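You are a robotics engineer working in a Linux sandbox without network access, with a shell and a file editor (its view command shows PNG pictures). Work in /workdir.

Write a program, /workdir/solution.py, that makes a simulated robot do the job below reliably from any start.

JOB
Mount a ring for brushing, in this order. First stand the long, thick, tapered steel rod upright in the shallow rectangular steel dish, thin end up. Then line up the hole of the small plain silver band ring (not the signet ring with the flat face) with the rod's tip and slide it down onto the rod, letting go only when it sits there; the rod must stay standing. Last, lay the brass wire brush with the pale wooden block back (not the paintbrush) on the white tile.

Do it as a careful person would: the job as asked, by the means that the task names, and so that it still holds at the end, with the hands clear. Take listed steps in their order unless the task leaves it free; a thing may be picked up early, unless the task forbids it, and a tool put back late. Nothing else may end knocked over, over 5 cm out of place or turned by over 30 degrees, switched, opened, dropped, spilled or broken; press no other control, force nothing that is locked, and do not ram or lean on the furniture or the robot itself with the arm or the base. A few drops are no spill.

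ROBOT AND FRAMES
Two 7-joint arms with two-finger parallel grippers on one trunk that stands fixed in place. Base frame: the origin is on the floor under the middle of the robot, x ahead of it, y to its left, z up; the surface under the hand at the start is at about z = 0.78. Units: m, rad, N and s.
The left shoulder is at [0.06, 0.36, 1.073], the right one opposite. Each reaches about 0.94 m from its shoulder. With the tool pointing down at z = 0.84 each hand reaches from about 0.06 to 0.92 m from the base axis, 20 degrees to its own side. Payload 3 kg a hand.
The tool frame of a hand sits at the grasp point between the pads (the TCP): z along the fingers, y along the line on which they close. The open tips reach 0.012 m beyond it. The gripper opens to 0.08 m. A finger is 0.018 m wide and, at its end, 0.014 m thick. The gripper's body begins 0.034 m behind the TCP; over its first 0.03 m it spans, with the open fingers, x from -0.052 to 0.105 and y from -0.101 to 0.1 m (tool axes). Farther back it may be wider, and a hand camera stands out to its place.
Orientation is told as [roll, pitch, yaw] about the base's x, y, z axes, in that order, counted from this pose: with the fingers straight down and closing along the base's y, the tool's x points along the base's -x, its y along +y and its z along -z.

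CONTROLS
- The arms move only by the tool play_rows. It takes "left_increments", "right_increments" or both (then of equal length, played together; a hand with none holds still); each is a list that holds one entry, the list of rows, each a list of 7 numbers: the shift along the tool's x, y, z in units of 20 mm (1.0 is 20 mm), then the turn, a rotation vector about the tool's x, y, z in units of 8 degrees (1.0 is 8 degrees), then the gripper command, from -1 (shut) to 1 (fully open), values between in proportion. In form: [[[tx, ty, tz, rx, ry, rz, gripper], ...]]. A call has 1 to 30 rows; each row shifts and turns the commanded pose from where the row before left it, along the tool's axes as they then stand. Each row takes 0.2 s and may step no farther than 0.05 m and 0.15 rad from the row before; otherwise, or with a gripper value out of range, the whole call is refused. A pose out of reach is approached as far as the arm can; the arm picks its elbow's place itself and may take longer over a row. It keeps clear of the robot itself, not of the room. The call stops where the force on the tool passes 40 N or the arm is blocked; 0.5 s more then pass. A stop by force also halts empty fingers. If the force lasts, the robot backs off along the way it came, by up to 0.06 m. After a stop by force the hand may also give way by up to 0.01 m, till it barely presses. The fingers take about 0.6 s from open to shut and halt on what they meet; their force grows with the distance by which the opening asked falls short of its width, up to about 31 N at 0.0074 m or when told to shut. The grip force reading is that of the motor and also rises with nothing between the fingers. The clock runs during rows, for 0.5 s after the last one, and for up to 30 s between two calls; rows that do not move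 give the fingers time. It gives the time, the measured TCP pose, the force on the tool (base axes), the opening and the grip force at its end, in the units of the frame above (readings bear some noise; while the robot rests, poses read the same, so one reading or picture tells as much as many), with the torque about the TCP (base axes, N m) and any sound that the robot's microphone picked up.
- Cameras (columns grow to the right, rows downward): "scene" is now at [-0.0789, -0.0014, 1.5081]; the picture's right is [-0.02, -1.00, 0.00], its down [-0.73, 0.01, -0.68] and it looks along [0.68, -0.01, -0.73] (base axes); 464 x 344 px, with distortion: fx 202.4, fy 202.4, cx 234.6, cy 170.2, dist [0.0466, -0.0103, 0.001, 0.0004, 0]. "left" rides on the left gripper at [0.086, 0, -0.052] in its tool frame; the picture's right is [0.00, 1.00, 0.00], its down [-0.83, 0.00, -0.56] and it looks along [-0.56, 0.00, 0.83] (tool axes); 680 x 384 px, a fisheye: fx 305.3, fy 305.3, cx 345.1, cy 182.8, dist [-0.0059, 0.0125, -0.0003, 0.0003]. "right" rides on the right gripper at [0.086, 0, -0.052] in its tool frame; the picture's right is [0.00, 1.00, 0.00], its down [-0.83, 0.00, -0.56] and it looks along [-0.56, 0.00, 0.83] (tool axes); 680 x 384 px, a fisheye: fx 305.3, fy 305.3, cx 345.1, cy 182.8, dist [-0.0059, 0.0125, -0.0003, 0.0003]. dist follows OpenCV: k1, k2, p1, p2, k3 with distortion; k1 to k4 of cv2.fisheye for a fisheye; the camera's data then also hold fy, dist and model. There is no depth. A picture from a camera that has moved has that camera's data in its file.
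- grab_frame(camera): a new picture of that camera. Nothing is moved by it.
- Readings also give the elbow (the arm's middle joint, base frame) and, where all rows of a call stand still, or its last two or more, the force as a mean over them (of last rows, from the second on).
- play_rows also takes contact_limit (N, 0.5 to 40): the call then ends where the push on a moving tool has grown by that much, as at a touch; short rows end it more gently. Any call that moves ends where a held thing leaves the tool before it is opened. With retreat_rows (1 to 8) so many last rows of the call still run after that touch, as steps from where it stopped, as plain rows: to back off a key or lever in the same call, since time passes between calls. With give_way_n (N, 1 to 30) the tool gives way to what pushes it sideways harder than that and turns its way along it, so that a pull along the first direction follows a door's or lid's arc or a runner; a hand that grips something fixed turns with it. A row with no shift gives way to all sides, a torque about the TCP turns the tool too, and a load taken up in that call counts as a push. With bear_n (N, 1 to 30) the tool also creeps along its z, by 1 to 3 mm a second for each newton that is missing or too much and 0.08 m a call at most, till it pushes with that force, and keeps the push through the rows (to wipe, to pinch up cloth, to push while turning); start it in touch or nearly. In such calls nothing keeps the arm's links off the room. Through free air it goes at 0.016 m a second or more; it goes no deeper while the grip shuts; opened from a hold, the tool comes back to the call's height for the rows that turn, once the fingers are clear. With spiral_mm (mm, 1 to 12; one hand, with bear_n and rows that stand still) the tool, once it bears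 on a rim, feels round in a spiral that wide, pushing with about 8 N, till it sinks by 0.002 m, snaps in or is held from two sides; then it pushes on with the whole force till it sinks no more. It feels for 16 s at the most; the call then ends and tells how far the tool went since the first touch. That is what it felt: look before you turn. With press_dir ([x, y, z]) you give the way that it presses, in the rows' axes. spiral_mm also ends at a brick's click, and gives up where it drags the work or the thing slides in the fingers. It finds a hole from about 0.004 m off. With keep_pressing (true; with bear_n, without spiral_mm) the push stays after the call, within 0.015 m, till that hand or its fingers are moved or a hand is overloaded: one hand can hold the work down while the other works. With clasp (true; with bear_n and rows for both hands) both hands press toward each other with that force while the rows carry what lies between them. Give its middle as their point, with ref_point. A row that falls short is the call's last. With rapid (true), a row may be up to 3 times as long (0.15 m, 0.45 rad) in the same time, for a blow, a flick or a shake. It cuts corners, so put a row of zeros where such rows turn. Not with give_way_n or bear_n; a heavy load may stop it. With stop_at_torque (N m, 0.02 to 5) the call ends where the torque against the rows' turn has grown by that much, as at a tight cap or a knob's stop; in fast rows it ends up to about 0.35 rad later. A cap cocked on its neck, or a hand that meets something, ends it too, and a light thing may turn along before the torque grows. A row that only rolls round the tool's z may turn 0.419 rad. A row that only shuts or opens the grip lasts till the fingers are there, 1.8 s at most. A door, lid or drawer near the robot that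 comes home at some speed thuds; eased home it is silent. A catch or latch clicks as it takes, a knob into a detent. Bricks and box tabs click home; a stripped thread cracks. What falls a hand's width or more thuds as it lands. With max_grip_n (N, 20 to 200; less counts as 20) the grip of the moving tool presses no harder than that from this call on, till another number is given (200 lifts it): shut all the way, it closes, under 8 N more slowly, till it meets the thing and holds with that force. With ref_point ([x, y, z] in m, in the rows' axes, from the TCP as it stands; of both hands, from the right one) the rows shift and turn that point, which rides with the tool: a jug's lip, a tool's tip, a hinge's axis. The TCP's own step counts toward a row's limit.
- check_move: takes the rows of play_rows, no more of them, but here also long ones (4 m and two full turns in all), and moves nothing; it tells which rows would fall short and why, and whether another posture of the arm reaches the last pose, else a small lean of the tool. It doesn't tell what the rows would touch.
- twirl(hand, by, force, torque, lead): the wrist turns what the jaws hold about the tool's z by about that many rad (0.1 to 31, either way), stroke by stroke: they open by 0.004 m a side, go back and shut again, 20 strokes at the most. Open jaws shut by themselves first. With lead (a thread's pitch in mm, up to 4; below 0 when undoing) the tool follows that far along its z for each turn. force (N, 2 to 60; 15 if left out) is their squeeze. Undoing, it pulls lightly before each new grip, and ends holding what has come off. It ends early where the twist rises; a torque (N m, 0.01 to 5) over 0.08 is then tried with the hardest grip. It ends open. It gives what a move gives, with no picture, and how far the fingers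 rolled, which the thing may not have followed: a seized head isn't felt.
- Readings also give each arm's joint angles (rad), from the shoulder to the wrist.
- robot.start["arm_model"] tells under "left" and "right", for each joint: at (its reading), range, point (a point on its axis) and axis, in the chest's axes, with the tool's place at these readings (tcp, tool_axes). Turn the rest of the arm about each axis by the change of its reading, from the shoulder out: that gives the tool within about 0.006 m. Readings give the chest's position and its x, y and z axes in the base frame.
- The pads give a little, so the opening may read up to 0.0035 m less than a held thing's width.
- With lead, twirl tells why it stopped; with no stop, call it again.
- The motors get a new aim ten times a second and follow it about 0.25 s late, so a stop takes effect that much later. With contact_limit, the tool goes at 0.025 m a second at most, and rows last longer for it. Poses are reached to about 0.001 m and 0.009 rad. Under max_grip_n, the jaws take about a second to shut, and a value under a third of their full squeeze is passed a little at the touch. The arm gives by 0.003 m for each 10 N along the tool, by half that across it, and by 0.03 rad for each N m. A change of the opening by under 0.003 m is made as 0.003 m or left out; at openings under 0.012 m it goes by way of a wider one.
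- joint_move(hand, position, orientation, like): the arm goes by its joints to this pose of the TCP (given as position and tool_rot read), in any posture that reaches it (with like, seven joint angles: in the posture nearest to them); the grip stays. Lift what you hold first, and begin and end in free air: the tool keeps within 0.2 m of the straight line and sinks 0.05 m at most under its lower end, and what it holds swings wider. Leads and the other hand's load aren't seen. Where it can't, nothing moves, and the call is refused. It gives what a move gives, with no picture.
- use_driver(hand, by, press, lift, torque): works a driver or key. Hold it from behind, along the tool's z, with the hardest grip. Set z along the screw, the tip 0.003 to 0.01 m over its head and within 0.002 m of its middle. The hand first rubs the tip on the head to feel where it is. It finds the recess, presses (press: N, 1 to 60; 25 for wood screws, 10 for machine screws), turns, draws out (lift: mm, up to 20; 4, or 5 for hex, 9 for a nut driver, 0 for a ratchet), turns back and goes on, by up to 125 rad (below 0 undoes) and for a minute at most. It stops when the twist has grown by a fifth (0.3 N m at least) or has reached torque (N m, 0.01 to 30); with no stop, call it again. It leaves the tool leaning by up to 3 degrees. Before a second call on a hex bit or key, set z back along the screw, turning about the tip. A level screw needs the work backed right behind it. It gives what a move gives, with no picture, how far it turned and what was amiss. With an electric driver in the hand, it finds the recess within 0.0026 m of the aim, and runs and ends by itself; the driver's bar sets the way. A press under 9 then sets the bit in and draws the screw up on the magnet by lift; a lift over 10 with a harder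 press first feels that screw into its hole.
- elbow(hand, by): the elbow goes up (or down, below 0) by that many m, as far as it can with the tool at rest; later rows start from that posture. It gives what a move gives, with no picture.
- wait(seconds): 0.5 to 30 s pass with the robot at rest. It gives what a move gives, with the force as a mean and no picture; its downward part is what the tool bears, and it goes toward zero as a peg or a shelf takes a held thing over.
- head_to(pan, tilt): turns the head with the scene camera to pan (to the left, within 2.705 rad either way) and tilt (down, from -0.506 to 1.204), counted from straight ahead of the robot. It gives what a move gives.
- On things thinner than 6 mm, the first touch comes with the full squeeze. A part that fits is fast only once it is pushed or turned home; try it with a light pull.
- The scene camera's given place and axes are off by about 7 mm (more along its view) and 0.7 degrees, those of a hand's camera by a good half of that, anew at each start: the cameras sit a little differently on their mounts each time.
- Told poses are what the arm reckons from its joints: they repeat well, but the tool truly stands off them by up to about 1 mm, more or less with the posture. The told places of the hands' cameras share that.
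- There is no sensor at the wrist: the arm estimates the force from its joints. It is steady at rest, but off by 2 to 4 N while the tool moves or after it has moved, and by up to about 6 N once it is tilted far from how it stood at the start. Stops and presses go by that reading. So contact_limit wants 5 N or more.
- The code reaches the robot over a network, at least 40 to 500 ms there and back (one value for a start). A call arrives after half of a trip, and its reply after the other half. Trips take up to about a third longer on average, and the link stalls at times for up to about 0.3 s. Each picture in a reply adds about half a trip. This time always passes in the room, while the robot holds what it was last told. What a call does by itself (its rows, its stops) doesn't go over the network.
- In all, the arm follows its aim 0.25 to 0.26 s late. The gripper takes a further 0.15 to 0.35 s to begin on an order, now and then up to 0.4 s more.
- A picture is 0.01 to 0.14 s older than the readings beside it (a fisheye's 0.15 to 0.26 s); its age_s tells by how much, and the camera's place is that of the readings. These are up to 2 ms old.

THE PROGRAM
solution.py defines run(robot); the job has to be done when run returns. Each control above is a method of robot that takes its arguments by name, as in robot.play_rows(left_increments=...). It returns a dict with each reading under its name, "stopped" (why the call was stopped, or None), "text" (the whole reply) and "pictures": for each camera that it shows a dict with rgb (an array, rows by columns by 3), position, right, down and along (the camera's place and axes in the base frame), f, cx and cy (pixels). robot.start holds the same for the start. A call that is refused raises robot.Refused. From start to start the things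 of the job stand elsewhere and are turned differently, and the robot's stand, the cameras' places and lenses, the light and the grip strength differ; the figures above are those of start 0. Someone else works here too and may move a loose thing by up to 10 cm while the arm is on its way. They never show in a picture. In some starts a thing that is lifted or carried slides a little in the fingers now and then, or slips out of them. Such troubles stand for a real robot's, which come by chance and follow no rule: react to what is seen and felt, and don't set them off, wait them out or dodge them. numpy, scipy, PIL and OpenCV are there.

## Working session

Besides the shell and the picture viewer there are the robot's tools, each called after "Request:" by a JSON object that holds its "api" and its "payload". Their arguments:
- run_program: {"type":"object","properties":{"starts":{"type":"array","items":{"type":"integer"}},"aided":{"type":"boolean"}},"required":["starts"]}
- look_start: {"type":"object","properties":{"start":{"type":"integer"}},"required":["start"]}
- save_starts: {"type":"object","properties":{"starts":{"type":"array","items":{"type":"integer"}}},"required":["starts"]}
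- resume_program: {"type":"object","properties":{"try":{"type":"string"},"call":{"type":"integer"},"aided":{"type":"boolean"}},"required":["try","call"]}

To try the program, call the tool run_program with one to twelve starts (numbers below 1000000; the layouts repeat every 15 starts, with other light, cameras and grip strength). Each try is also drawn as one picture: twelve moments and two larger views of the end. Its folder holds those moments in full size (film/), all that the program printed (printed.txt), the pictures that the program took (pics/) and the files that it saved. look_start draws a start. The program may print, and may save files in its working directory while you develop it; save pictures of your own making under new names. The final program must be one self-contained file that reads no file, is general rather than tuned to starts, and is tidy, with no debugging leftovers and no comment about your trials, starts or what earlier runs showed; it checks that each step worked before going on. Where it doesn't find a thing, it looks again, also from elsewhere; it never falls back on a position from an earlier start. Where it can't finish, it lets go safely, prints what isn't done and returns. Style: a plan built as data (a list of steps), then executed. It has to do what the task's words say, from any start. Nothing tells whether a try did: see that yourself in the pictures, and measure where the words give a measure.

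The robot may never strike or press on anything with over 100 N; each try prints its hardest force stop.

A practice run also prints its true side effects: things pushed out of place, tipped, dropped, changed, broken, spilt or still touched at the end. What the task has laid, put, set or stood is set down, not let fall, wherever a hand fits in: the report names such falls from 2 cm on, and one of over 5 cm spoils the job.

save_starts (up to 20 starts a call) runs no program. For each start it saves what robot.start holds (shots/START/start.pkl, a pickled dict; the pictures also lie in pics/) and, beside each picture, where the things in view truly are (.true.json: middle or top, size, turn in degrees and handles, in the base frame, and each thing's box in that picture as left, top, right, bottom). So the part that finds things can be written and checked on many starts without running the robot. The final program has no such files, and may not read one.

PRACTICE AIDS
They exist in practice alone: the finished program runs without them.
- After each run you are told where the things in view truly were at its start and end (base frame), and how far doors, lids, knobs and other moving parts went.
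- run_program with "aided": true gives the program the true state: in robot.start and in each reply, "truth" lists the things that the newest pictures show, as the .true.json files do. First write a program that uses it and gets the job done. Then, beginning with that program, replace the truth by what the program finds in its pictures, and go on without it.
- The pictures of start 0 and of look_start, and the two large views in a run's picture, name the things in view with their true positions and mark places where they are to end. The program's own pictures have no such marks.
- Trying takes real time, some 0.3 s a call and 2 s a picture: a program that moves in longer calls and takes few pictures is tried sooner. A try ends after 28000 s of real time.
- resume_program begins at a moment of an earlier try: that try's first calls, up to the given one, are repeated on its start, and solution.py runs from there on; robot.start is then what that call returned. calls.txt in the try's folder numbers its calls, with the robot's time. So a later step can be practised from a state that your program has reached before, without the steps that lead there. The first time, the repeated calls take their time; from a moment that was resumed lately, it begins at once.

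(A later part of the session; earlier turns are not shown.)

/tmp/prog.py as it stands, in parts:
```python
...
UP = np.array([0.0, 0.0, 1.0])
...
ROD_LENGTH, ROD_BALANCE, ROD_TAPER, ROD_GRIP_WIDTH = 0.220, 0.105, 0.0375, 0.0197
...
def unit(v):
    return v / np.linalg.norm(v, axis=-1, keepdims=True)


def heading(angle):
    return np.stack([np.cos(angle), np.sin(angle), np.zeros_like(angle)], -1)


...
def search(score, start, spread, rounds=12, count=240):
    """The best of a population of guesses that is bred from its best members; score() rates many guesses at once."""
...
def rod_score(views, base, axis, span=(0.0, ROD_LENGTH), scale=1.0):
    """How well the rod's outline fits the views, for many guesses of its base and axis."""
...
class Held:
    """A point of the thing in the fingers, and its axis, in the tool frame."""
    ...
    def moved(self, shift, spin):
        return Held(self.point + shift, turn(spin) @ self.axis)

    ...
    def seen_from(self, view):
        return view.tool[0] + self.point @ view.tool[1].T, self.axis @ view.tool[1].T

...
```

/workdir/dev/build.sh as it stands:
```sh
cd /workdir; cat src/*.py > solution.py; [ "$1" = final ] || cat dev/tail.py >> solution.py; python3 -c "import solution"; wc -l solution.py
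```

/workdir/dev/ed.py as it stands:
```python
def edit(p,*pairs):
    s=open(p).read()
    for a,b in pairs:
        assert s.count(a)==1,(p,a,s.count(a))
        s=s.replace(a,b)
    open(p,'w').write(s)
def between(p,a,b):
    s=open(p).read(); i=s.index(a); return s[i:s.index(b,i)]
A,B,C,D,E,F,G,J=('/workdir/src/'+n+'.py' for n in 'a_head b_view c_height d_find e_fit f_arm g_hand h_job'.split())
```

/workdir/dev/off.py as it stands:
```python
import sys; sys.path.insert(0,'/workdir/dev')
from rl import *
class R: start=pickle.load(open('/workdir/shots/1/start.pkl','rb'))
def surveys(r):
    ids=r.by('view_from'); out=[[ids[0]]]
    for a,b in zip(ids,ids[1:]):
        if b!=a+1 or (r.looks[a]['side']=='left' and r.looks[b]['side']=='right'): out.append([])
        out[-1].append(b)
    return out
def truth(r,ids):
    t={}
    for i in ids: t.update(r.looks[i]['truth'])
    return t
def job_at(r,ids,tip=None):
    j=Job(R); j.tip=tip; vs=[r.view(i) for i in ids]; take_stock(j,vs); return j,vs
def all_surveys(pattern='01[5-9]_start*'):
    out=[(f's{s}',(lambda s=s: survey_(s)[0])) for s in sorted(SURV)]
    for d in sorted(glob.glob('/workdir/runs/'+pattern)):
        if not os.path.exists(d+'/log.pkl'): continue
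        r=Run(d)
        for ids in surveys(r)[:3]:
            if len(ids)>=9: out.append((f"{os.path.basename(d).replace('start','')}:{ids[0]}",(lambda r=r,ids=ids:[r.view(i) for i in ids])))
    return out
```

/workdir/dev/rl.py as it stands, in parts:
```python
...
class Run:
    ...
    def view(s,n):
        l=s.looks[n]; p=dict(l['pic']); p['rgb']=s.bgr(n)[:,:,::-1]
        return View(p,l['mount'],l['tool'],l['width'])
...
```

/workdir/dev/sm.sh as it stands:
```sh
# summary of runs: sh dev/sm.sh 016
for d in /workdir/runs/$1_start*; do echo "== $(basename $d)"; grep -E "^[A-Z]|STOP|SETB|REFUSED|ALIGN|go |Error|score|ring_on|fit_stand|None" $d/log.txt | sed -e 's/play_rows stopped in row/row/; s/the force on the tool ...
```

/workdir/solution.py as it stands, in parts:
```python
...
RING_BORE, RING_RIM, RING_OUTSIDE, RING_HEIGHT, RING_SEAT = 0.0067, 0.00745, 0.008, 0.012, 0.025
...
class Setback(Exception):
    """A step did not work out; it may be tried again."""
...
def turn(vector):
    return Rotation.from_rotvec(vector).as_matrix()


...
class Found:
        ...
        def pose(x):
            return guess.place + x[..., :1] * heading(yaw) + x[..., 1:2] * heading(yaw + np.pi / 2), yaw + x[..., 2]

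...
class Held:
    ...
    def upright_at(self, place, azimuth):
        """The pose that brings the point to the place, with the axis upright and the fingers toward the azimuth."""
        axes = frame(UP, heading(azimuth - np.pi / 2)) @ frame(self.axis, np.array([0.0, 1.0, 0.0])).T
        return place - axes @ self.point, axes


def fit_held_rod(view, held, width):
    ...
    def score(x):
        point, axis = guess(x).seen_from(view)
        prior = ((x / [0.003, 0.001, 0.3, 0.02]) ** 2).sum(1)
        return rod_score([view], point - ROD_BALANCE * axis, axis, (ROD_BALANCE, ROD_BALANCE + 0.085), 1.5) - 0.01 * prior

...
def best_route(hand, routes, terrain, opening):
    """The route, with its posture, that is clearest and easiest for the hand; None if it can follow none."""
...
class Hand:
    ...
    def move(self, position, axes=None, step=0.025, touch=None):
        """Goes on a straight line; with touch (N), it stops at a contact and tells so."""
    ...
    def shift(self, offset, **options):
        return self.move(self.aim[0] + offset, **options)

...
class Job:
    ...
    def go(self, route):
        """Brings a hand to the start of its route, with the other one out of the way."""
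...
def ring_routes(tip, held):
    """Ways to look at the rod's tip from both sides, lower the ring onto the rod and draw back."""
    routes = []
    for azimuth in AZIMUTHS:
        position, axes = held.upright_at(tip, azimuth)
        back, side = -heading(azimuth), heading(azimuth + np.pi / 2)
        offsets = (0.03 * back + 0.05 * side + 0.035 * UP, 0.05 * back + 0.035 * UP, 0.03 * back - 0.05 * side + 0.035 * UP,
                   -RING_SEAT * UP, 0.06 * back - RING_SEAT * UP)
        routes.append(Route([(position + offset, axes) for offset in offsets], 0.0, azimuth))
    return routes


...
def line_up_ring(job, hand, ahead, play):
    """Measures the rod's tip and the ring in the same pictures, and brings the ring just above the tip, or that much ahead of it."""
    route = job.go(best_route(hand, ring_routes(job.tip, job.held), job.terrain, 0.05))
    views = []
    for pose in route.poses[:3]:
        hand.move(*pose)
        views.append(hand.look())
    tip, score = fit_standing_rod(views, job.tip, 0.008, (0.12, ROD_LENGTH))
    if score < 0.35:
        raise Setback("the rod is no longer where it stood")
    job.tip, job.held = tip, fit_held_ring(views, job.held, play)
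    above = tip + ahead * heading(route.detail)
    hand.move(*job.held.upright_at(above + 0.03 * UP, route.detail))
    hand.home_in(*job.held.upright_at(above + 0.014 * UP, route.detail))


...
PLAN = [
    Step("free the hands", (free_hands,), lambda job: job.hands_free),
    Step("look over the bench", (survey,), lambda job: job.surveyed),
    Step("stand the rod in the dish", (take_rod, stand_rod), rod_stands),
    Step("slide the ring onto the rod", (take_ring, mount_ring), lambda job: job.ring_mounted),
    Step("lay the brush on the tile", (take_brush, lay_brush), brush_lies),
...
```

```bash
cd /workdir; sh dev/sm.sh 017 130 | grep -vE "brushes|fit_stand" | cut -c1-130 | awk '/^== /{n++} n==1 || /ALIGN|score|^==|Could/'; grep -E "brush" runs/017_start38/log.txt | tail -22 | cut -c1-170
```

```text
== 017_start38
   go Route(right m0.49 d0.2 az120 q[ 0.23  0.52  0.18  1.76  0.14  0.9  -1.81]) clock 104.1
  STOP call 104 row 6 (right hand): the held thing left the tool; the commanded pose is now the [([0.6581, -0.0907, 0.8192], [0.4,
  SETBACK call 104 right the thing slipped out of the fingers aim [ 0.6577 -0.09    0.8195] pose [ 0.6581 -0.0907  0.8192] [ 0.199
Could not stand the rod in the dish: the thing slipped out of the fingers
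   go Route(right m0.47 d0.2 az121 q[ 0.56  0.53 -0.2   1.75  0.37  0.94 -1.95]) clock 263.4
   go Route(right m-0.10 d5.59 az-40 q[ 0.5   0.3  -0.1   2.06 -1.15  0.75 -1.16]) clock 320.9
     score 0.68 [ 0.0008  0.0014 -0.0234  0.0002]
  STOP call 222 row 23 (right hand): touch [([0.6505, -0.3051, 0.891], [0.1, -1.7, -3.2], 0.0198)]
     score 0.72 [ 0.0001  0.0013 -0.0396  0.0029]
   go Route(right m2.13 d0.78 az160 q[1.07 0.52 0.03 1.92 0.91 1.05 0.83]) clock 351.6
   go Route(right m-0.08 d1.57 az90 q[ 0.33  0.12 -0.54  2.07  0.86  1.31  0.98]) clock 377.7
  ALIGN [ 1. -1.] tilt 1 resid [-0.6107  0.0299  0.5709]
  STOP call 270 row 27 (right hand): touch [([0.6559, -0.31, 0.9936], [-0.5, -0.9, 1.7], 0.0154)]
   ring_on_rod  -> 0.757 0.0s
   go Route(left m-0.42 d[3.14 0.  ] az-175 q[ 1.3   0.44 -0.05  1.98  0.03  0.73  1.33]) clock 416.8
   go Route(left m-1.17 dNone az162 q[-0.22 -0.54  1.17  2.91  0.87  0.66  0.2 ]) clock 441.9
  STOP call 294 joint_move stopped (left hand): the held thing left the tool; the commanded pose is now the measured  [([0.2688, -
  SETBACK call 294 left the thing slipped out of the fingers aim [ 0.2682 -0.099   0.8688] pose [ 0.2688 -0.1216  0.8673] [0.801 0
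   go failed: the thing slipped out of the fingers
Could not lay the brush on the tile: the thing slipped out of the fingers
   go Route(left m-1.10 d[0.   0.25] az43 q[ 1.2   0.32  0.03  2.18 -0.34  0.77 -0.89]) clock 557.9
   go Route(left m-0.63 dNone az-176 q[ 0.57 -0.16  0.12  2.84  0.31  0.66  0.48]) clock 599.5
  STOP call 403 row 26 (left hand): touch [([0.2983, 0.1453, 0.8009], [0.4, -2.5, 0.0], 0.0361)]
END clock 623.5
== 017_start40
     score 0.68 [0.0011 0.0011 0.0076 0.0011]
     score 0.74 [-0.0002  0.0008 -0.0095 -0.0001]
  ALIGN [-1.  0.] tilt 5 resid [-0.1939  0.1763 -0.0893]
== 017_start41
     score 0.75 [ 0.0008  0.0004 -0.0194  0.0011]
     score 0.72 [ 0.0027  0.0005  0.0036 -0.0031]
  ALIGN [0. 1.] tilt 1 resid [-0.246  -0.1269 -0.278 ]
== 017_start42
     score 0.56 [ 0.0014  0.0016 -0.0327 -0.0079]
     score 0.57 [ 0.0026  0.0015 -0.0126 -0.0031]
  ALIGN [-1.  0.] tilt 1 resid [ 0.6955  0.5252 -0.1548]
   locate brushes0 -> Found([ 0.2522 -0.2228  0.816 ] yaw5.5 s1.00) 5.4s
   locate brushes1 -> None 8.2s
   locate brushes2 -> None 6.2s
   locate brushes3 -> None 9.3s
   locate brushes0 -> Found([ 0.2521 -0.2229  0.816 ] yaw5.5 s1.01) 2.7s
   locate brushes1 -> None 3.5s
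   locate brushes2 -> None 2.7s
   locate brushes3 -> None 3.7s
  look 52 call 288 take_brush [ 0.2522 -0.2228  0.8572] w 0.046 {'brush': ([0.251, -0.221, 0.798], 0, -175.0)}
   locate brushes0 -> Found([ 0.253  -0.2214  0.816 ] yaw4.5 s0.69) 0.1s
Could not lay the brush on the tile: the thing slipped out of the fingers
   locate brushes0 -> None 2.2s
   locate brushes1 -> Found([ 0.2633 -0.1381  0.802 ] yaw43.4 s1.26) 3.4s
   locate brushes2 -> None 2.4s
   locate brushes3 -> Found([ 0.266  -0.1374  0.809 ] yaw45.0 s1.14) 3.5s
  look 71 call 391 take_brush [ 0.2633 -0.1377  0.8427] w 0.0601 {'brush': ([0.262, -0.138, 0.795], 90, -135.0)}
   locate brushes1 -> Found([ 0.2625 -0.1389  0.802 ] yaw44.0 s1.32) 0.1s
  look 72 call 401 lay_brush [0.2989 0.1456 0.8706] w 0.0361 {'brush': ([0.294, 0.145, 0.87], 90, 4.0)}
  look 73 call 407 lay_brush [0.2975 0.1456 0.9209] w 0.0711 {'brush': ([0.294, 0.145, 0.799], 93, 3.0)}
   locate brushes_on_tile0 -> Found([0.2924 0.1483 0.822 ] yaw2.1 s0.46) 0.1s
   locate brushes_on_tile1 -> Found([0.2845 0.1427 0.808 ] yaw2.4 s0.55) 0.1s
```

View /workdir/runs/017_start38/film.png

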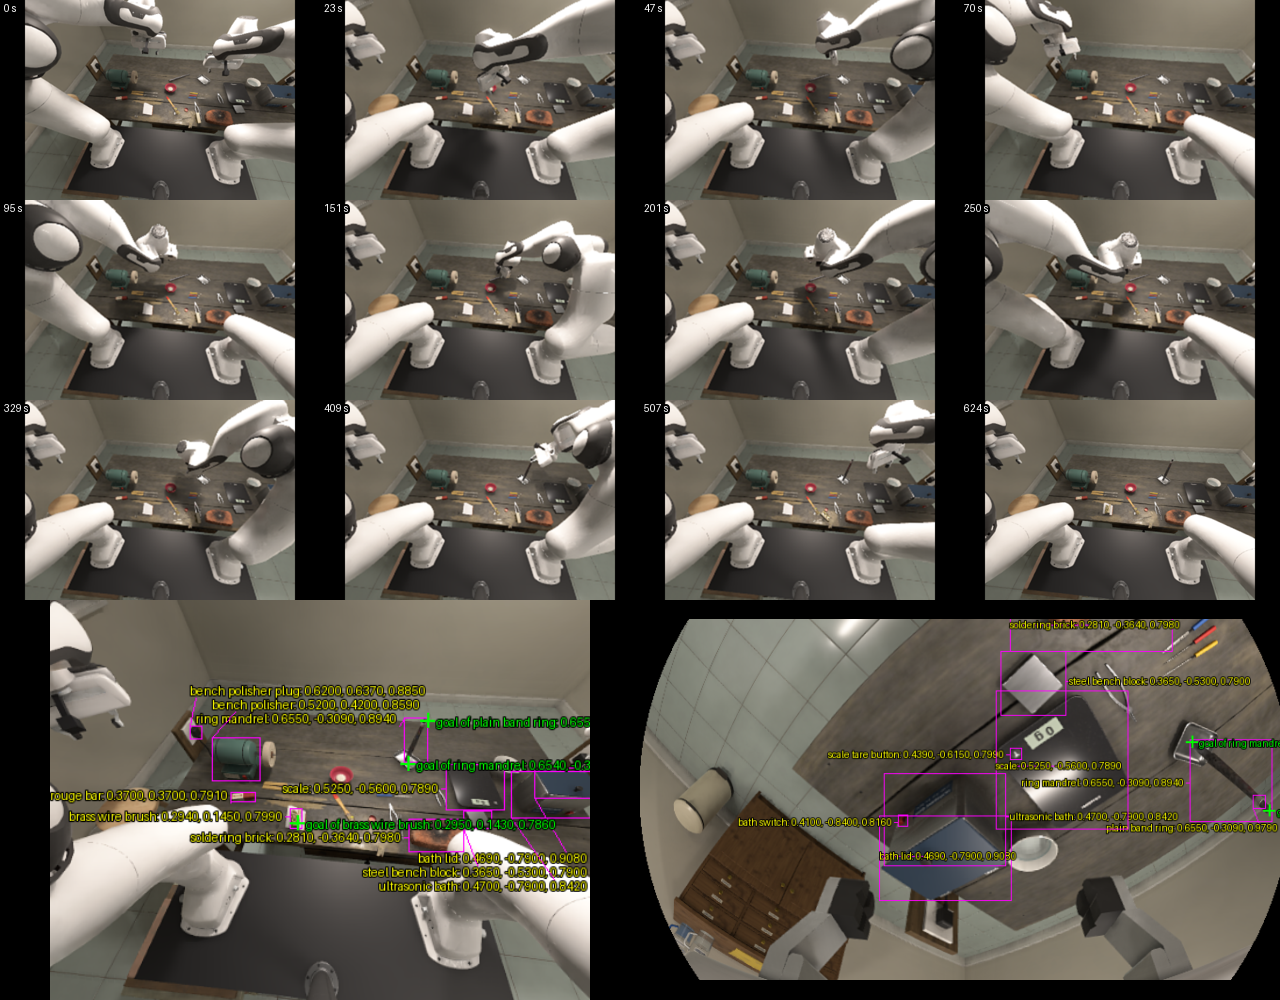

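Request:
{"api": "run_program", "payload": {"starts": [43,44,45,46,47], "aided": true}}

```text
start 43: the program ran to its end; ended at 347 s after 201 calls; force stops 0; side effects: none; picture: runs/018_start43/film.png
truly, at the start (base frame, m): ring mandrel middle [0.668, 0.078, 0.79], turned -145.0 degrees; done dish top [0.651, -0.24, 0.784], turned -14.0 degrees; plain band ring middle [0.376, 0.162, 0.786], turned 31.0 degrees; brass wire brush middle [0.374, -0.306, 0.798], turned -76.0 degrees; white tile top [0.295, 0.143, 0.786], turned -94.0 degrees; polishing mop middle [0.52, 0.283, 0.888], turned to -0.0 degrees (shut 0.0, open 360.0); steel dish middle [0.651, -0.24, 0.789], turned -14.0 degrees; bench polisher middle [0.52, 0.42, 0.859], turned -90.0 degrees; square needle file middle [0.489, -0.254, 0.783], turned -92.0 degrees; round needle file middle [0.467, -0.246, 0.783], turned -89.0 degrees; polisher switch middle [0.455, 0.385, 0.809], turned to 13.0 degrees (shut 13.0, open -13.0); flat needle file middle [0.445, -0.238, 0.783], turned -86.0 degrees; fine emery stick middle [0.454, 0.2, 0.783], turned -89.0 degrees; coarse emery stick middle [0.428, 0.2, 0.783], turned -93.0 degrees; round-nose pliers handle middle [0.464, -0.411, 0.783], turned to 0.0 degrees (shut 0.0, open 28.0); round-nose pliers middle [0.471, -0.423, 0.784], turned 6.0 degrees
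truly, at the end (base frame, m): ring mandrel middle [0.646, -0.238, 0.894], turned 64.0 degrees; done dish top [0.651, -0.24, 0.784], turned -13.0 degrees; plain band ring middle [0.646, -0.238, 0.979], turned 6.0 degrees; brass wire brush middle [0.3, 0.147, 0.805], turned 4.0 degrees; white tile top [0.295, 0.143, 0.786], turned -94.0 degrees; bath lid middle [0.469, -0.79, 0.908], turned to -0.0 degrees (shut 0.0, open 105.0); steel bench block middle [0.365, -0.53, 0.79], turned -82.0 degrees; scale tare button middle [0.439, -0.615, 0.799], slid to -0.0 (shut 0.0, open 0.002); bench polisher middle [0.52, 0.42, 0.859], turned -90.0 degrees; ultrasonic bath middle [0.47, -0.79, 0.842], turned -90.0 degrees; bench polisher plug middle [0.62, 0.638, 0.885], turned 0.0 degrees; soldering brick middle [0.281, -0.364, 0.798], turned -90.0 degrees; scale middle [0.525, -0.56, 0.789], turned -90.0 degrees; bath switch middle [0.41, -0.84, 0.816], turned to 13.0 degrees (shut 13.0, open -13.0); rouge bar middle [0.37, 0.37, 0.791], turned -75.0 degrees; polisher switch middle [0.455, 0.385, 0.809], turned to 13.0 degrees (shut 13.0, open -13.0)
truly, parts that move: polishing mop turns from 0 (shut) to 360 (open) degrees: -0 at the start, -0 to -0 on the way, -0 at the end; polisher switch turns from 13 (shut) to -13 (open) degrees: 13 at the start, 13 to 13 on the way, 13 at the end; round-nose pliers handle turns from 0 (shut) to 28 (open) degrees: 0 at the start, 0 to 0 on the way, 0 at the end; flat-nose pliers handle turns from 0 (shut) to 28 (open) degrees: 0 at the start, 0 to 0 on the way, 0 at the end; scale tare button slides from 0 (shut) to 2 (open) mm: -0 at the start, -0 to -0 on the way, -0 at the end; tweezers arm turns from 0 (shut) to 4 (open) degrees: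 0 at the start, 0 to 0 on the way, 0 at the end; bath lid turns from 0 (shut) to 105 (open) degrees: -0 at the start, -0 to -0 on the way, -0 at the end; catch drawer slides from 0 (shut) to 270 (open) mm: 0 at the start, 0 to 0 on the way, 0 at the end
END clock 346.4

start 44: the program ran to its end; ended at 281 s after 196 calls; force stops 0; side effects: none; picture: runs/018_start44/film.png
truly, at the start (base frame, m): ring mandrel middle [0.662, -0.149, 0.789], turned 93.0 degrees; done dish top [0.559, -0.266, 0.784], turned -95.0 degrees; plain band ring middle [0.258, 0.273, 0.786], turned 149.0 degrees; brass wire brush middle [0.241, -0.224, 0.798], turned -165.0 degrees; white tile top [0.295, 0.143, 0.786], turned -94.0 degrees; polishing mop middle [0.52, 0.283, 0.888], turned to -0.0 degrees (shut 0.0, open 360.0); round-nose pliers handle middle [0.464, -0.411, 0.783], turned to 0.0 degrees (shut 0.0, open 28.0); round-nose pliers middle [0.47, -0.423, 0.784], turned 6.0 degrees; steel dish middle [0.559, -0.266, 0.789], turned -95.0 degrees; square needle file middle [0.489, -0.254, 0.783], turned -92.0 degrees; round needle file middle [0.467, -0.246, 0.783], turned -89.0 degrees; flat needle file middle [0.445, -0.238, 0.783], turned -86.0 degrees; flat-nose pliers middle [0.35, -0.228, 0.784], turned 9.0 degrees; fine emery stick middle [0.454, 0.199, 0.783], turned -89.0 degrees; flat-nose pliers handle middle [0.35, -0.217, 0.783], turned to 0.0 degrees (shut 0.0, open 28.0); soldering brick middle [0.281, -0.364, 0.798], turned -90.0 degrees
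truly, at the end (base frame, m): ring mandrel middle [0.559, -0.265, 0.894], turned 7.0 degrees; done dish top [0.559, -0.266, 0.784], turned -95.0 degrees; plain band ring middle [0.559, -0.265, 0.979], turned 74.0 degrees; brass wire brush middle [0.298, 0.147, 0.805], turned -175.0 degrees; white tile top [0.295, 0.143, 0.786], turned -94.0 degrees; bath lid middle [0.469, -0.79, 0.908], turned to -0.0 degrees (shut 0.0, open 105.0); steel bench block middle [0.365, -0.53, 0.79], turned -82.0 degrees; scale tare button middle [0.439, -0.615, 0.799], slid to -0.0 (shut 0.0, open 0.002); bench polisher middle [0.52, 0.42, 0.859], turned -90.0 degrees; ultrasonic bath middle [0.47, -0.79, 0.842], turned -90.0 degrees; bench polisher plug middle [0.62, 0.637, 0.885], turned 0.0 degrees; soldering brick middle [0.281, -0.364, 0.798], turned -90.0 degrees; scale middle [0.525, -0.56, 0.789], turned -90.0 degrees; bath switch middle [0.41, -0.84, 0.816], turned to 13.0 degrees (shut 13.0, open -13.0); rouge bar middle [0.37, 0.37, 0.791], turned -75.0 degrees; polisher switch middle [0.456, 0.385, 0.809], turned to 13.0 degrees (shut 13.0, open -13.0)
truly, parts that move: polishing mop turns from 0 (shut) to 360 (open) degrees: -0 at the start, -0 to -0 on the way, -0 at the end; round-nose pliers handle turns from 0 (shut) to 28 (open) degrees: 0 at the start, 0 to 0 on the way, 0 at the end; flat-nose pliers handle turns from 0 (shut) to 28 (open) degrees: 0 at the start, 0 to 0 on the way, 0 at the end; polisher switch turns from 13 (shut) to -13 (open) degrees: 13 at the start, 13 to 13 on the way, 13 at the end; tweezers arm turns from 0 (shut) to 4 (open) degrees: 0 at the start, 0 to 0 on the way, 0 at the end; scale tare button slides from 0 (shut) to 2 (open) mm: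 -0 at the start, -0 to -0 on the way, -0 at the end; bath lid turns from 0 (shut) to 105 (open) degrees: -0 at the start, -0 to -0 on the way, -0 at the end; catch drawer slides from 0 (shut) to 270 (open) mm: 0 at the start, 0 to 0 on the way, 0 at the end
END clock 281.3

start 45: the program ran to its end; ended at 336 s after 202 calls; force stops 0; side effects: none; picture: runs/018_start45/film.png
truly, at the start (base frame, m): ring mandrel middle [0.669, 0.069, 0.789], turned -118.0 degrees; done dish top [0.664, -0.157, 0.784], turned 144.0 degrees; plain band ring middle [0.401, 0.166, 0.786], turned 73.0 degrees; brass wire brush middle [0.241, -0.224, 0.798], turned -165.0 degrees; white tile top [0.295, 0.143, 0.786], turned -94.0 degrees; polishing mop middle [0.52, 0.283, 0.888], turned to -0.0 degrees (shut 0.0, open 360.0); bench polisher middle [0.52, 0.42, 0.859], turned -90.0 degrees; fine emery stick middle [0.454, 0.199, 0.783], turned -89.0 degrees; polisher switch middle [0.456, 0.385, 0.809], turned to 13.0 degrees (shut 13.0, open -13.0); coarse emery stick middle [0.428, 0.199, 0.783], turned -93.0 degrees; steel dish middle [0.664, -0.157, 0.789], turned 144.0 degrees; square needle file middle [0.489, -0.254, 0.783], turned -92.0 degrees; round needle file middle [0.467, -0.246, 0.783], turned -89.0 degrees; flat needle file middle [0.445, -0.238, 0.783], turned -86.0 degrees; rouge bar middle [0.37, 0.37, 0.791], turned -75.0 degrees; pink plastic bowl middle [0.505, -0.015, 0.8], turned -90.0 degrees
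truly, at the end (base frame, m): ring mandrel middle [0.661, -0.158, 0.894], turned -12.0 degrees; done dish top [0.664, -0.157, 0.784], turned 144.0 degrees; brass wire brush middle [0.298, 0.148, 0.805], turned -175.0 degrees; white tile top [0.295, 0.143, 0.786], turned -94.0 degrees; bath lid middle [0.469, -0.79, 0.908], turned to -0.0 degrees (shut 0.0, open 105.0); steel bench block middle [0.365, -0.53, 0.79], turned -82.0 degrees; scale tare button middle [0.439, -0.615, 0.799], slid to -0.0 (shut 0.0, open 0.002); bench polisher middle [0.52, 0.42, 0.859], turned -90.0 degrees; ultrasonic bath middle [0.47, -0.79, 0.842], turned -90.0 degrees; bench polisher plug middle [0.62, 0.637, 0.885], turned 0.0 degrees; soldering brick middle [0.281, -0.364, 0.798], turned -90.0 degrees; scale middle [0.525, -0.56, 0.789], turned -90.0 degrees; bath switch middle [0.41, -0.84, 0.816], turned to 13.0 degrees (shut 13.0, open -13.0); rouge bar middle [0.37, 0.37, 0.791], turned -75.0 degrees; polisher switch middle [0.456, 0.385, 0.809], turned to 13.0 degrees (shut 13.0, open -13.0); round-nose pliers middle [0.47, -0.423, 0.784], turned 6.0 degrees
truly, parts that move: polishing mop turns from 0 (shut) to 360 (open) degrees: -0 at the start, -0 to -0 on the way, -0 at the end; polisher switch turns from 13 (shut) to -13 (open) degrees: 13 at the start, 13 to 13 on the way, 13 at the end; round-nose pliers handle turns from 0 (shut) to 28 (open) degrees: 0 at the start, 0 to 0 on the way, 0 at the end; flat-nose pliers handle turns from 0 (shut) to 28 (open) degrees: 0 at the start, 0 to 0 on the way, 0 at the end; scale tare button slides from 0 (shut) to 2 (open) mm: -0 at the start, -0 to -0 on the way, -0 at the end; tweezers arm turns from 0 (shut) to 4 (open)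 degrees: 0 at the start, 0 to 0 on the way, 0 at the end; bath lid turns from 0 (shut) to 105 (open) degrees: -0 at the start, -0 to -0 on the way, -0 at the end; catch drawer slides from 0 (shut) to 270 (open) mm: 0 at the start, 0 to 0 on the way, 0 at the end
END clock 336.2

start 46: the program ran to its end; ended at 278 s after 199 calls; force stops 0; side effects: none; picture: runs/018_start46/film.png
truly, at the start (base frame, m): ring mandrel middle [0.635, 0.089, 0.79], turned 87.0 degrees; done dish top [0.648, -0.292, 0.784], turned -45.0 degrees; plain band ring middle [0.324, 0.091, 0.786], turned -77.0 degrees; brass wire brush middle [0.241, -0.224, 0.798], turned -165.0 degrees; white tile top [0.295, 0.143, 0.786], turned -94.0 degrees; polishing mop middle [0.52, 0.283, 0.888], turned to -0.0 degrees (shut 0.0, open 360.0); steel dish middle [0.648, -0.292, 0.789], turned -45.0 degrees; bench polisher middle [0.52, 0.42, 0.859], turned -90.0 degrees; square needle file middle [0.489, -0.254, 0.783], turned -92.0 degrees; fine emery stick middle [0.454, 0.199, 0.783], turned -89.0 degrees; coarse emery stick middle [0.428, 0.199, 0.783], turned -93.0 degrees; round needle file middle [0.467, -0.246, 0.783], turned -89.0 degrees; round-nose pliers handle middle [0.464, -0.411, 0.783], turned to 0.0 degrees (shut 0.0, open 28.0); polisher switch middle [0.456, 0.385, 0.809], turned to 13.0 degrees (shut 13.0, open -13.0); round-nose pliers middle [0.47, -0.423, 0.784], turned 6.0 degrees; flat needle file middle [0.445, -0.238, 0.783], turned -86.0 degrees
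truly, at the end (base frame, m): ring mandrel middle [0.647, -0.293, 0.894], turned 16.0 degrees; done dish top [0.648, -0.292, 0.784], turned -45.0 degrees; plain band ring middle [0.647, -0.293, 0.979], turned -88.0 degrees; brass wire brush middle [0.299, 0.147, 0.805], turned -176.0 degrees; white tile top [0.295, 0.143, 0.786], turned -94.0 degrees; bath lid middle [0.469, -0.79, 0.908], turned to -0.0 degrees (shut 0.0, open 105.0); steel bench block middle [0.365, -0.53, 0.79], turned -82.0 degrees; scale tare button middle [0.439, -0.615, 0.799], slid to -0.0 (shut 0.0, open 0.002); bench polisher middle [0.52, 0.42, 0.859], turned -90.0 degrees; ultrasonic bath middle [0.47, -0.79, 0.842], turned -90.0 degrees; bench polisher plug middle [0.62, 0.637, 0.885], turned 0.0 degrees; soldering brick middle [0.281, -0.364, 0.798], turned -90.0 degrees; scale middle [0.525, -0.56, 0.789], turned -90.0 degrees; bath switch middle [0.41, -0.84, 0.816], turned to 13.0 degrees (shut 13.0, open -13.0); rouge bar middle [0.37, 0.37, 0.791], turned -75.0 degrees; polisher switch middle [0.456, 0.385, 0.809], turned to 13.0 degrees (shut 13.0, open -13.0)
truly, parts that move: polishing mop turns from 0 (shut) to 360 (open) degrees: -0 at the start, -0 to -0 on the way, -0 at the end; round-nose pliers handle turns from 0 (shut) to 28 (open) degrees: 0 at the start, 0 to 0 on the way, 0 at the end; polisher switch turns from 13 (shut) to -13 (open) degrees: 13 at the start, 13 to 13 on the way, 13 at the end; flat-nose pliers handle turns from 0 (shut) to 28 (open) degrees: 0 at the start, 0 to 0 on the way, 0 at the end; scale tare button slides from 0 (shut) to 2 (open) mm: -0 at the start, -0 to -0 on the way, -0 at the end; tweezers arm turns from 0 (shut) to 4 (open)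 degrees: 0 at the start, 0 to 0 on the way, 0 at the end; bath lid turns from 0 (shut) to 105 (open) degrees: -0 at the start, -0 to -0 on the way, -0 at the end; catch drawer slides from 0 (shut) to 270 (open) mm: 0 at the start, 0 to 0 on the way, 0 at the end
END clock 277.6

start 47: the program ran to its end; ended at 318 s after 196 calls; force stops 0; side effects: none; picture: runs/018_start47/film.png
truly, at the start (base frame, m): ring mandrel middle [0.613, 0.072, 0.79], turned 4.0 degrees; done dish top [0.604, -0.184, 0.784], turned -122.0 degrees; plain band ring middle [0.472, 0.065, 0.786], turned -5.0 degrees; brass wire brush middle [0.24, -0.211, 0.798], turned 11.0 degrees; white tile top [0.295, 0.143, 0.786], turned -94.0 degrees; polishing mop middle [0.52, 0.283, 0.888], turned to -0.0 degrees (shut 0.0, open 360.0); steel dish middle [0.604, -0.184, 0.789], turned -122.0 degrees; square needle file middle [0.489, -0.254, 0.783], turned -92.0 degrees; round needle file middle [0.467, -0.246, 0.783], turned -89.0 degrees; fine emery stick middle [0.454, 0.199, 0.783], turned -89.0 degrees; bench polisher middle [0.52, 0.42, 0.859], turned -90.0 degrees; flat needle file middle [0.445, -0.238, 0.783], turned -86.0 degrees; coarse emery stick middle [0.428, 0.199, 0.783], turned -93.0 degrees; round-nose pliers handle middle [0.464, -0.411, 0.783], turned to 0.0 degrees (shut 0.0, open 28.0); round-nose pliers middle [0.47, -0.423, 0.784], turned 6.0 degrees; pink plastic bowl middle [0.505, -0.015, 0.8], turned -90.0 degrees
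truly, at the end (base frame, m): ring mandrel middle [0.603, -0.188, 0.894], turned -65.0 degrees; done dish top [0.604, -0.184, 0.784], turned -122.0 degrees; brass wire brush middle [0.298, 0.147, 0.805], turned 4.0 degrees; white tile top [0.295, 0.143, 0.786], turned -94.0 degrees; bath lid middle [0.469, -0.79, 0.908], turned to -0.0 degrees (shut 0.0, open 105.0); steel bench block middle [0.365, -0.53, 0.79], turned -82.0 degrees; scale tare button middle [0.439, -0.615, 0.799], slid to -0.0 (shut 0.0, open 0.002); bench polisher middle [0.52, 0.42, 0.859], turned -90.0 degrees; ultrasonic bath middle [0.47, -0.79, 0.842], turned -90.0 degrees; bench polisher plug middle [0.62, 0.637, 0.885], turned 0.0 degrees; soldering brick middle [0.281, -0.364, 0.798], turned -90.0 degrees; scale middle [0.525, -0.56, 0.789], turned -90.0 degrees; bath switch middle [0.41, -0.84, 0.816], turned to 13.0 degrees (shut 13.0, open -13.0); rouge bar middle [0.37, 0.37, 0.791], turned -75.0 degrees; polisher switch middle [0.456, 0.385, 0.809], turned to 13.0 degrees (shut 13.0, open -13.0); round-nose pliers middle [0.47, -0.423, 0.784], turned 6.0 degrees
truly, parts that move: polishing mop turns from 0 (shut) to 360 (open) degrees: -0 at the start, -0 to -0 on the way, -0 at the end; round-nose pliers handle turns from 0 (shut) to 28 (open) degrees: 0 at the start, 0 to 0 on the way, 0 at the end; polisher switch turns from 13 (shut) to -13 (open) degrees: 13 at the start, 13 to 13 on the way, 13 at the end; flat-nose pliers handle turns from 0 (shut) to 28 (open) degrees: 0 at the start, 0 to 0 on the way, 0 at the end; scale tare button slides from 0 (shut) to 2 (open) mm: -0 at the start, -0 to -0 on the way, -0 at the end; tweezers arm turns from 0 (shut) to 4 (open) degrees: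 0 at the start, 0 to 0 on the way, 0 at the end; bath lid turns from 0 (shut) to 105 (open) degrees: -0 at the start, -0 to -0 on the way, -0 at the end; catch drawer slides from 0 (shut) to 270 (open) mm: 0 at the start, 0 to 0 on the way, 0 at the end
END clock 317.5
```

```bash
cd /workdir; cat > dev/verdict.py <<'E'
from off import *
import re
for d in sorted(glob.glob(f'/workdir/runs/{sys.argv[1]}_start*')):
    r=Run(d); t=truth(r,range(len(r.looks))); L=open(d+'/log.txt').read()
    print(os.path.basename(d),{k:(t[k]['centre'],t[k].get('tilt')) for k in ('rod','ring','brush') if k in t},
      'ALIGN',re.findall(r'ALIGN \[(.*?)\] tilt (\d+)',L),'on_rod',re.findall(r'ring_on_rod  -> (\S+)',L),'rodfits',len(re.findall('fit_held_rod',L)),'stand',re.findall(r'fit_standing_rod.*\], (\S+)\)',L))
    for l in L.splitlines():
        if l.startswith('Could') or l.startswith('Not') or 'Error' in l or 'REFUSED' in l: print('    ',l[:160])
E
dev/py dev/verdict.py 018; grep -E "stand_rod|score|STOP" runs/018_start43/log.txt | head -12 | cut -c1-150; grep -h "look.*stand_rod" runs/01[78]_start*/log.txt | awk 'NR%5==3' | cut -c1-130
```

```text
018_start43 {'rod': ([0.646, -0.238, 0.894], 90), 'ring': ([0.646, -0.238, 0.979], 2), 'brush': ([0.3, 0.147, 0.805], 0)} ALIGN [('0. 0.', '5')] on_rod ['0.886'] rodfits 2 stand ['0.833', '0.715', '0.700']
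018_start44 {'rod': ([0.559, -0.265, 0.894], 90), 'ring': ([0.559, -0.265, 0.979], 1), 'brush': ([0.298, 0.147, 0.805], 0)} ALIGN [(' 0. -1.', '1')] on_rod ['0.914'] rodfits 2 stand ['0.849', '0.751', '0.769']
018_start45 {'rod': ([0.661, -0.158, 0.894], 90), 'ring': ([0.661, -0.158, 0.979], 2), 'brush': ([0.298, 0.148, 0.805], 0)} ALIGN [('-1.  0.', '3')] on_rod ['0.455'] rodfits 2 stand ['0.785', '0.624', '0.754']
018_start46 {'rod': ([0.647, -0.293, 0.894], 90), 'ring': ([0.647, -0.293, 0.979], 0), 'brush': ([0.299, 0.147, 0.805], 0)} ALIGN [('0. 0.', '0')] on_rod ['0.655'] rodfits 2 stand ['0.858', '0.641', '0.668']
018_start47 {'rod': ([0.603, -0.188, 0.894], 90), 'ring': ([0.603, -0.188, 0.979], 1), 'brush': ([0.298, 0.147, 0.805], 0)} ALIGN [('0. 0.', '1')] on_rod ['0.648'] rodfits 2 stand ['0.800', '0.667', '0.717']
  look 20 call 107 stand_rod [ 0.5978 -0.1182  0.9695] w 0.0196 {'rod': ([0.602, -0.119, 0.968], 56, 171.0)}
  look 21 call 110 stand_rod [ 0.6469 -0.2388  0.9452] w 0.0196 {'rod': ([0.651, -0.24, 0.947], 90, -46.0)}
     score 0.70 [ 0.0022  0.0009  0.0367 -0.0047]
  STOP call 112 play_rows stopped in row 25 (left hand): the force on the tool changed by as much as was asked; the  [([0.6458, -0.238, 0.8923], [-0.2
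  look 22 call 114 stand_rod [ 0.6453 -0.2376  0.8925] w 0.0196 {'rod': ([0.649, -0.239, 0.894], 88, 166.0)}
     score 0.71 [ 0.0016  0.0009  0.0321 -0.0038]
  look 23 call 119 stand_rod [ 0.5573 -0.2223  0.892 ] w 0.0697 {'rod': ([0.646, -0.238, 0.894], 90, -139.0)}
  look 24 call 122 stand_rod [ 0.5276 -0.2166  0.9923] w 0.0697 {'rod': ([0.646, -0.238, 0.894], 90, -139.0)}
  STOP call 163 play_rows stopped in row 28 (right hand): the force on the tool changed by as much as was asked; the [([0.6464, -0.2386, 0.9912], [-1.
  STOP call 194 play_rows stopped in row 23 (left hand): the force on the tool changed by as much as was asked; the  [([0.2994, 0.1482, 0.8135], [-0.4
  look 42 call 224 stand_rod [ 0.6499 -0.3044  0.8911] w 0.0198 {'rod': ([0.654, -0.308, 0.894], 91, -59.0)}
  look 22 call 115 stand_rod [ 0.594  -0.2331  0.8917] w 0.0197 {'rod': ([0.598, -0.234, 0.894], 90, -156.0)}
  look 22 call 112 stand_rod [ 0.6173 -0.1715  0.8904] w 0.0196 {'rod': ([0.622, -0.172, 0.894], 91, -19.0)}
  look 22 call 117 stand_rod [ 0.6554 -0.2072  0.894 ] w 0.0191 {'rod': ([0.659, -0.201, 0.894], 91, 69.0)}
  look 22 call 114 stand_rod [ 0.6453 -0.2376  0.8925] w 0.0196 {'rod': ([0.649, -0.239, 0.894], 88, 166.0)}
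  look 22 call 117 stand_rod [ 0.5566 -0.2619  0.891 ] w 0.0196 {'rod': ([0.56, -0.265, 0.894], 90, -162.0)}
  look 22 call 114 stand_rod [ 0.6579 -0.1575  0.8922] w 0.0195 {'rod': ([0.662, -0.158, 0.894], 89, -159.0)}
  look 22 call 116 stand_rod [ 0.6455 -0.2898  0.8958] w 0.0191 {'rod': ([0.648, -0.292, 0.894], 90, -99.0)}
  look 22 call 114 stand_rod [ 0.6049 -0.1828  0.9002] w 0.019 {'rod': ([0.604, -0.185, 0.894], 91, -104.0)}
```

```bash
cd /workdir; cat > /tmp/t.py <<'E'
from off import *
cases=[]
for d in sorted(glob.glob('/workdir/runs/01[4-9]_start*')):
    if not os.path.exists(d+'/log.pkl'): continue
    r=Run(d)
    for name,a,res in r.calls:
        if name=='fit_held_rod':
            n=a[0][1]; T=r.looks[n]['truth'].get('rod')
            if not T: continue
            t,y=np.radians([T['tilt'],T['yaw']]); ax=np.cos(t)*heading(y)+np.sin(t)*UP
            v=r.view(n); cases.append((os.path.basename(d),v,Held(**a[1][1]),a[2],Held(np.array(T['centre']),ax)))
def fit(view,held,width,p):
    across = np.cross(held.axis, (0, 1, 0))
    def guess(x):
        gripped = held.moved(x[..., :1] * across + x[..., 1:2] * (0, 1, 0), x[..., 2:3] * (0, 1, 0) + x[..., 3:] * across)
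        return Held(gripped.point + gripped.axis * (width - ROD_GRIP_WIDTH) / (2 * ROD_TAPER), gripped.axis)
    def score(x):
        point, axis = guess(x).seen_from(view)
        prior = ((x / p[:4]) ** 2).sum(1)
        return rod_score([view], point - ROD_BALANCE * axis, axis, (ROD_BALANCE, ROD_BALANCE + 0.085), 1.5) - 0.01 * prior - p[4]*np.tanh((x[:,2]/p[5])**2)
    best, value = search(score, np.zeros(4), [0.004, 0.001, 0.25, 0.02], 18, 400)
    return guess(best),best
def lean(v,h):
    ax=h.seen_from(v)[1]; return np.degrees(ax@unit(v.tool[1][:,2]*(1,1,0)))
if sys.argv[1]=='0':
    print('true', np.round([np.degrees(c[4].axis@unit(c[1].tool[1][:,2]*(1,1,0))) for c in cases],0))
    print('nominal', np.round([lean(c[1],c[2]) for c in cases],0))
for p in eval(sys.argv[2]):
    e=[];xs=[]
    for n,v,h,w,T in cases:
        f,x=fit(v,h,w,np.array(p)); e.append(lean(v,f)-np.degrees(T.axis@unit(v.tool[1][:,2]*(1,1,0)))); xs.append(x[0]*1000)
    e=np.array(e); print(p,'mean %.2f rms %.2f max %.1f'%(e.mean(),np.sqrt((e**2).mean()),abs(e).max()),e.round(0).astype(int),'x0 mean %.1f'%np.mean(xs),flush=True)
E
(dev/py /tmp/t.py 0 "[(0.003,0.001,0.3,0.02,0,1),(0.001,0.001,0.3,0.02,0,1)]" & dev/py /tmp/t.py 1 "[(0.003,0.001,0.3,0.02,0.05,0.04),(0.0015,0.001,0.3,0.02,0.1,0.05)]"; wait) 2>&1
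```

```text
Traceback (most recent call last):
  File "/tmp/t.py", line 8, in <module>
    n=a[0][1]; T=r.looks[n]['truth'].get('rod')
                 ~~~~~~~^^^
TypeError: list indices must be integers or slices, not list
Traceback (most recent call last):
  File "/tmp/t.py", line 8, in <module>
    n=a[0][1]; T=r.looks[n]['truth'].get('rod')
                 ~~~~~~~^^^
TypeError: list indices must be integers or slices, not list
```

```bash
cd /workdir; sed -i 's/01\[4-9\]_start/01[5-9]_start/' /tmp/t.py; (dev/py /tmp/t.py 0 "[(0.003,0.001,0.3,0.02,0,1),(0.001,0.001,0.3,0.02,0,1)]" & dev/py /tmp/t.py 1 "[(0.003,0.001,0.3,0.02,0.05,0.04),(0.0015,0.001,0.3,0.02,0.1,0.05)]"; wait) 2>&1
```

```text
Traceback (most recent call last):
  File "/tmp/t.py", line 11, in <module>
    v=r.view(n); cases.append((os.path.basename(d),v,Held(**a[1][1]),a[2],Held(np.array(T['centre']),ax)))
                                                                     ~^^^
IndexError: list index out of range
Traceback (most recent call last):
  File "/tmp/t.py", line 11, in <module>
    v=r.view(n); cases.append((os.path.basename(d),v,Held(**a[1][1]),a[2],Held(np.array(T['centre']),ax)))
                                                                     ~^^^
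IndexError: list index out of range
```

```bash
cd /workdir; sed -i "s/Held(\*\*a\[1\]\[1\]),a\[2\]/Held(**a[1][1]),r.looks[n]['width']/" /tmp/t.py; (dev/py /tmp/t.py 0 "[(0.003,0.001,0.3,0.02,0,1),(0.001,0.001,0.3,0.02,0,1)]" & dev/py /tmp/t.py 1 "[(0.003,0.001,0.3,0.02,0.05,0.04),(0.0015,0.001,0.3,0.02,0.1,0.05)]"; wait) 2>&1
```

```text
(0.003, 0.001, 0.3, 0.02, 0.05, 0.04) mean 0.98 rms 3.43 max 20.7 [ 0  1  0  0 21  0  3  0  0  0  0  0  0  1 -1  0  1  0  0  1  0  2  1  0  0  1  0  0  1 -1  0  4  0  0  0  2  0  0  1  0] x0 mean 1.0
true [ -0.  -1.  -0.  -0. -10.  -1.  -1.  -0.  -0.   0.  -0.  -0.  -0.  -0.  -1.  -0.  -0.  -0.  -2.  -1.   0.  -1.  -0.  -1.   0.  -0.  -0.  -1.  -0.  -1.   0.  -2.  -0.  -0.  -0.  -1.   0.   0. -15.
  -1.]
nominal [  0.   1.   0.  -0.   0. -12. -10.   0.   0.  -0.  -0.   0.  -0.   0.  -2.  -0.   0.   0.  -2.   1.   0.   2.   0.  -1.  -0.   1.   0.  -1.   0.  -2.   0.   2.   0.  -0.   0.   1.   0.   0.   0.
  14.]
(0.003, 0.001, 0.3, 0.02, 0, 1) mean 1.02 rms 3.50 max 20.8 [ 1  1  0 -1 21  0  3  0 -1  0  0  0  0  2  0  0  1  2 -1  2 -2  1  1  2  0  1  1  0  2  0 -2  2  0  0 -1  0  0  1  1  0] x0 mean 0.9
(0.0015, 0.001, 0.3, 0.02, 0.1, 0.05) mean 1.15 rms 3.67 max 22.1 [ 0  2  0  0 22  1  3  0  0  0  0  1  0  1  0  0  1  0  0  2  0  2  1  0  0  1  1  1  1  0  0  4  0  0  0  2  0  0  2  0] x0 mean 0.8
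(0.001, 0.001, 0.3, 0.02, 0, 1) mean 1.71 rms 4.04 max 23.2 [ 1  3  1  0 23  2  3 -1 -1  0  1  4  3  2  1  1  2  1  0  2  0  1  2  2  0  1  2  2  3  2  0  4  1  1  0  2  0 -1  0 -1] x0 mean 0.3
```

```bash
cd /workdir; dev/py - <<'E'
from ed import *
edit(E,("prior = ((x / [0.003, 0.001, 0.3, 0.02]) ** 2).sum(1)","doubt = 0.01 * ((x / [0.003, 0.001, 0.3, 0.02]) ** 2).sum(1) + 0.04 * np.tanh((x[:, 2] / 0.04) ** 2)"),
 (", 1.5) - 0.01 * prior",", 1.5) - doubt"))
edit(J,("""        offsets = (0.03 * back + 0.05 * side + 0.035 * UP, 0.05 * back + 0.035 * UP, 0.03 * back - 0.05 * side + 0.035 * UP,
                   -RING_SEAT * UP, 0.06 * back - RING_SEAT * UP)
""","""        offsets = (0.05 * back + 0.06 * side + 0.02 * UP, 0.075 * back + 0.02 * UP, 0.05 * back - 0.06 * side + 0.02 * UP,
                   -RING_SEAT * UP, 0.06 * back - RING_SEAT * UP)
"""),
("""    hand.move(*job.held.upright_at(above + 0.03 * UP, route.detail))
""","""    hand.move(*job.held.upright_at(above + 0.024 * UP, route.detail))
"""))
E
cat > dev/scen_ring.py <<'E'

# ----- practice scenario: let the ring fall on purpose -----
_drops = [0]
_rng = np.random.default_rng()
def _truth(hand, name):
    for side in (hand.side, 'scene'):
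        for t in hand.robot.grab_frame(camera=side).get('truth') or []:
            if t['name'] == name: return t['centre'], t.get('tilt'), t['yaw']
_line_up = line_up_ring
def line_up_ring(job, hand, *a):
    _drops[0] += 1
    if _drops[0] > 3: return _line_up(job, hand, *a)
    route = job.go(best_route(hand, ring_routes(job.tip, job.held), job.terrain, 0.05))
    back = -heading(route.detail)
    hand.move(route.poses[1][0] + 0.015 * back, route.poses[1][1] @ turn(np.array([0, 1, 0]) * (0, 0.2, 0.6)[_drops[0] - 1]))
    hand.load = None; hand.opening = 0.03
    hand.shift(0.06 * heading(route.detail + np.pi + _rng.uniform(-1.2, 1.2)), step=0.015)
    hand.robot.wait(seconds=3)
    print('Dropped', hand.pose[0], _truth(hand, 'plain band ring'))
    raise Setback('practice drop')
del PLAN[4]
MOST_SETBACKS = 5
E
sh dev/build.sh; cat dev/scen_ring.py >> solution.py
```

```text
1415 solution.py
```

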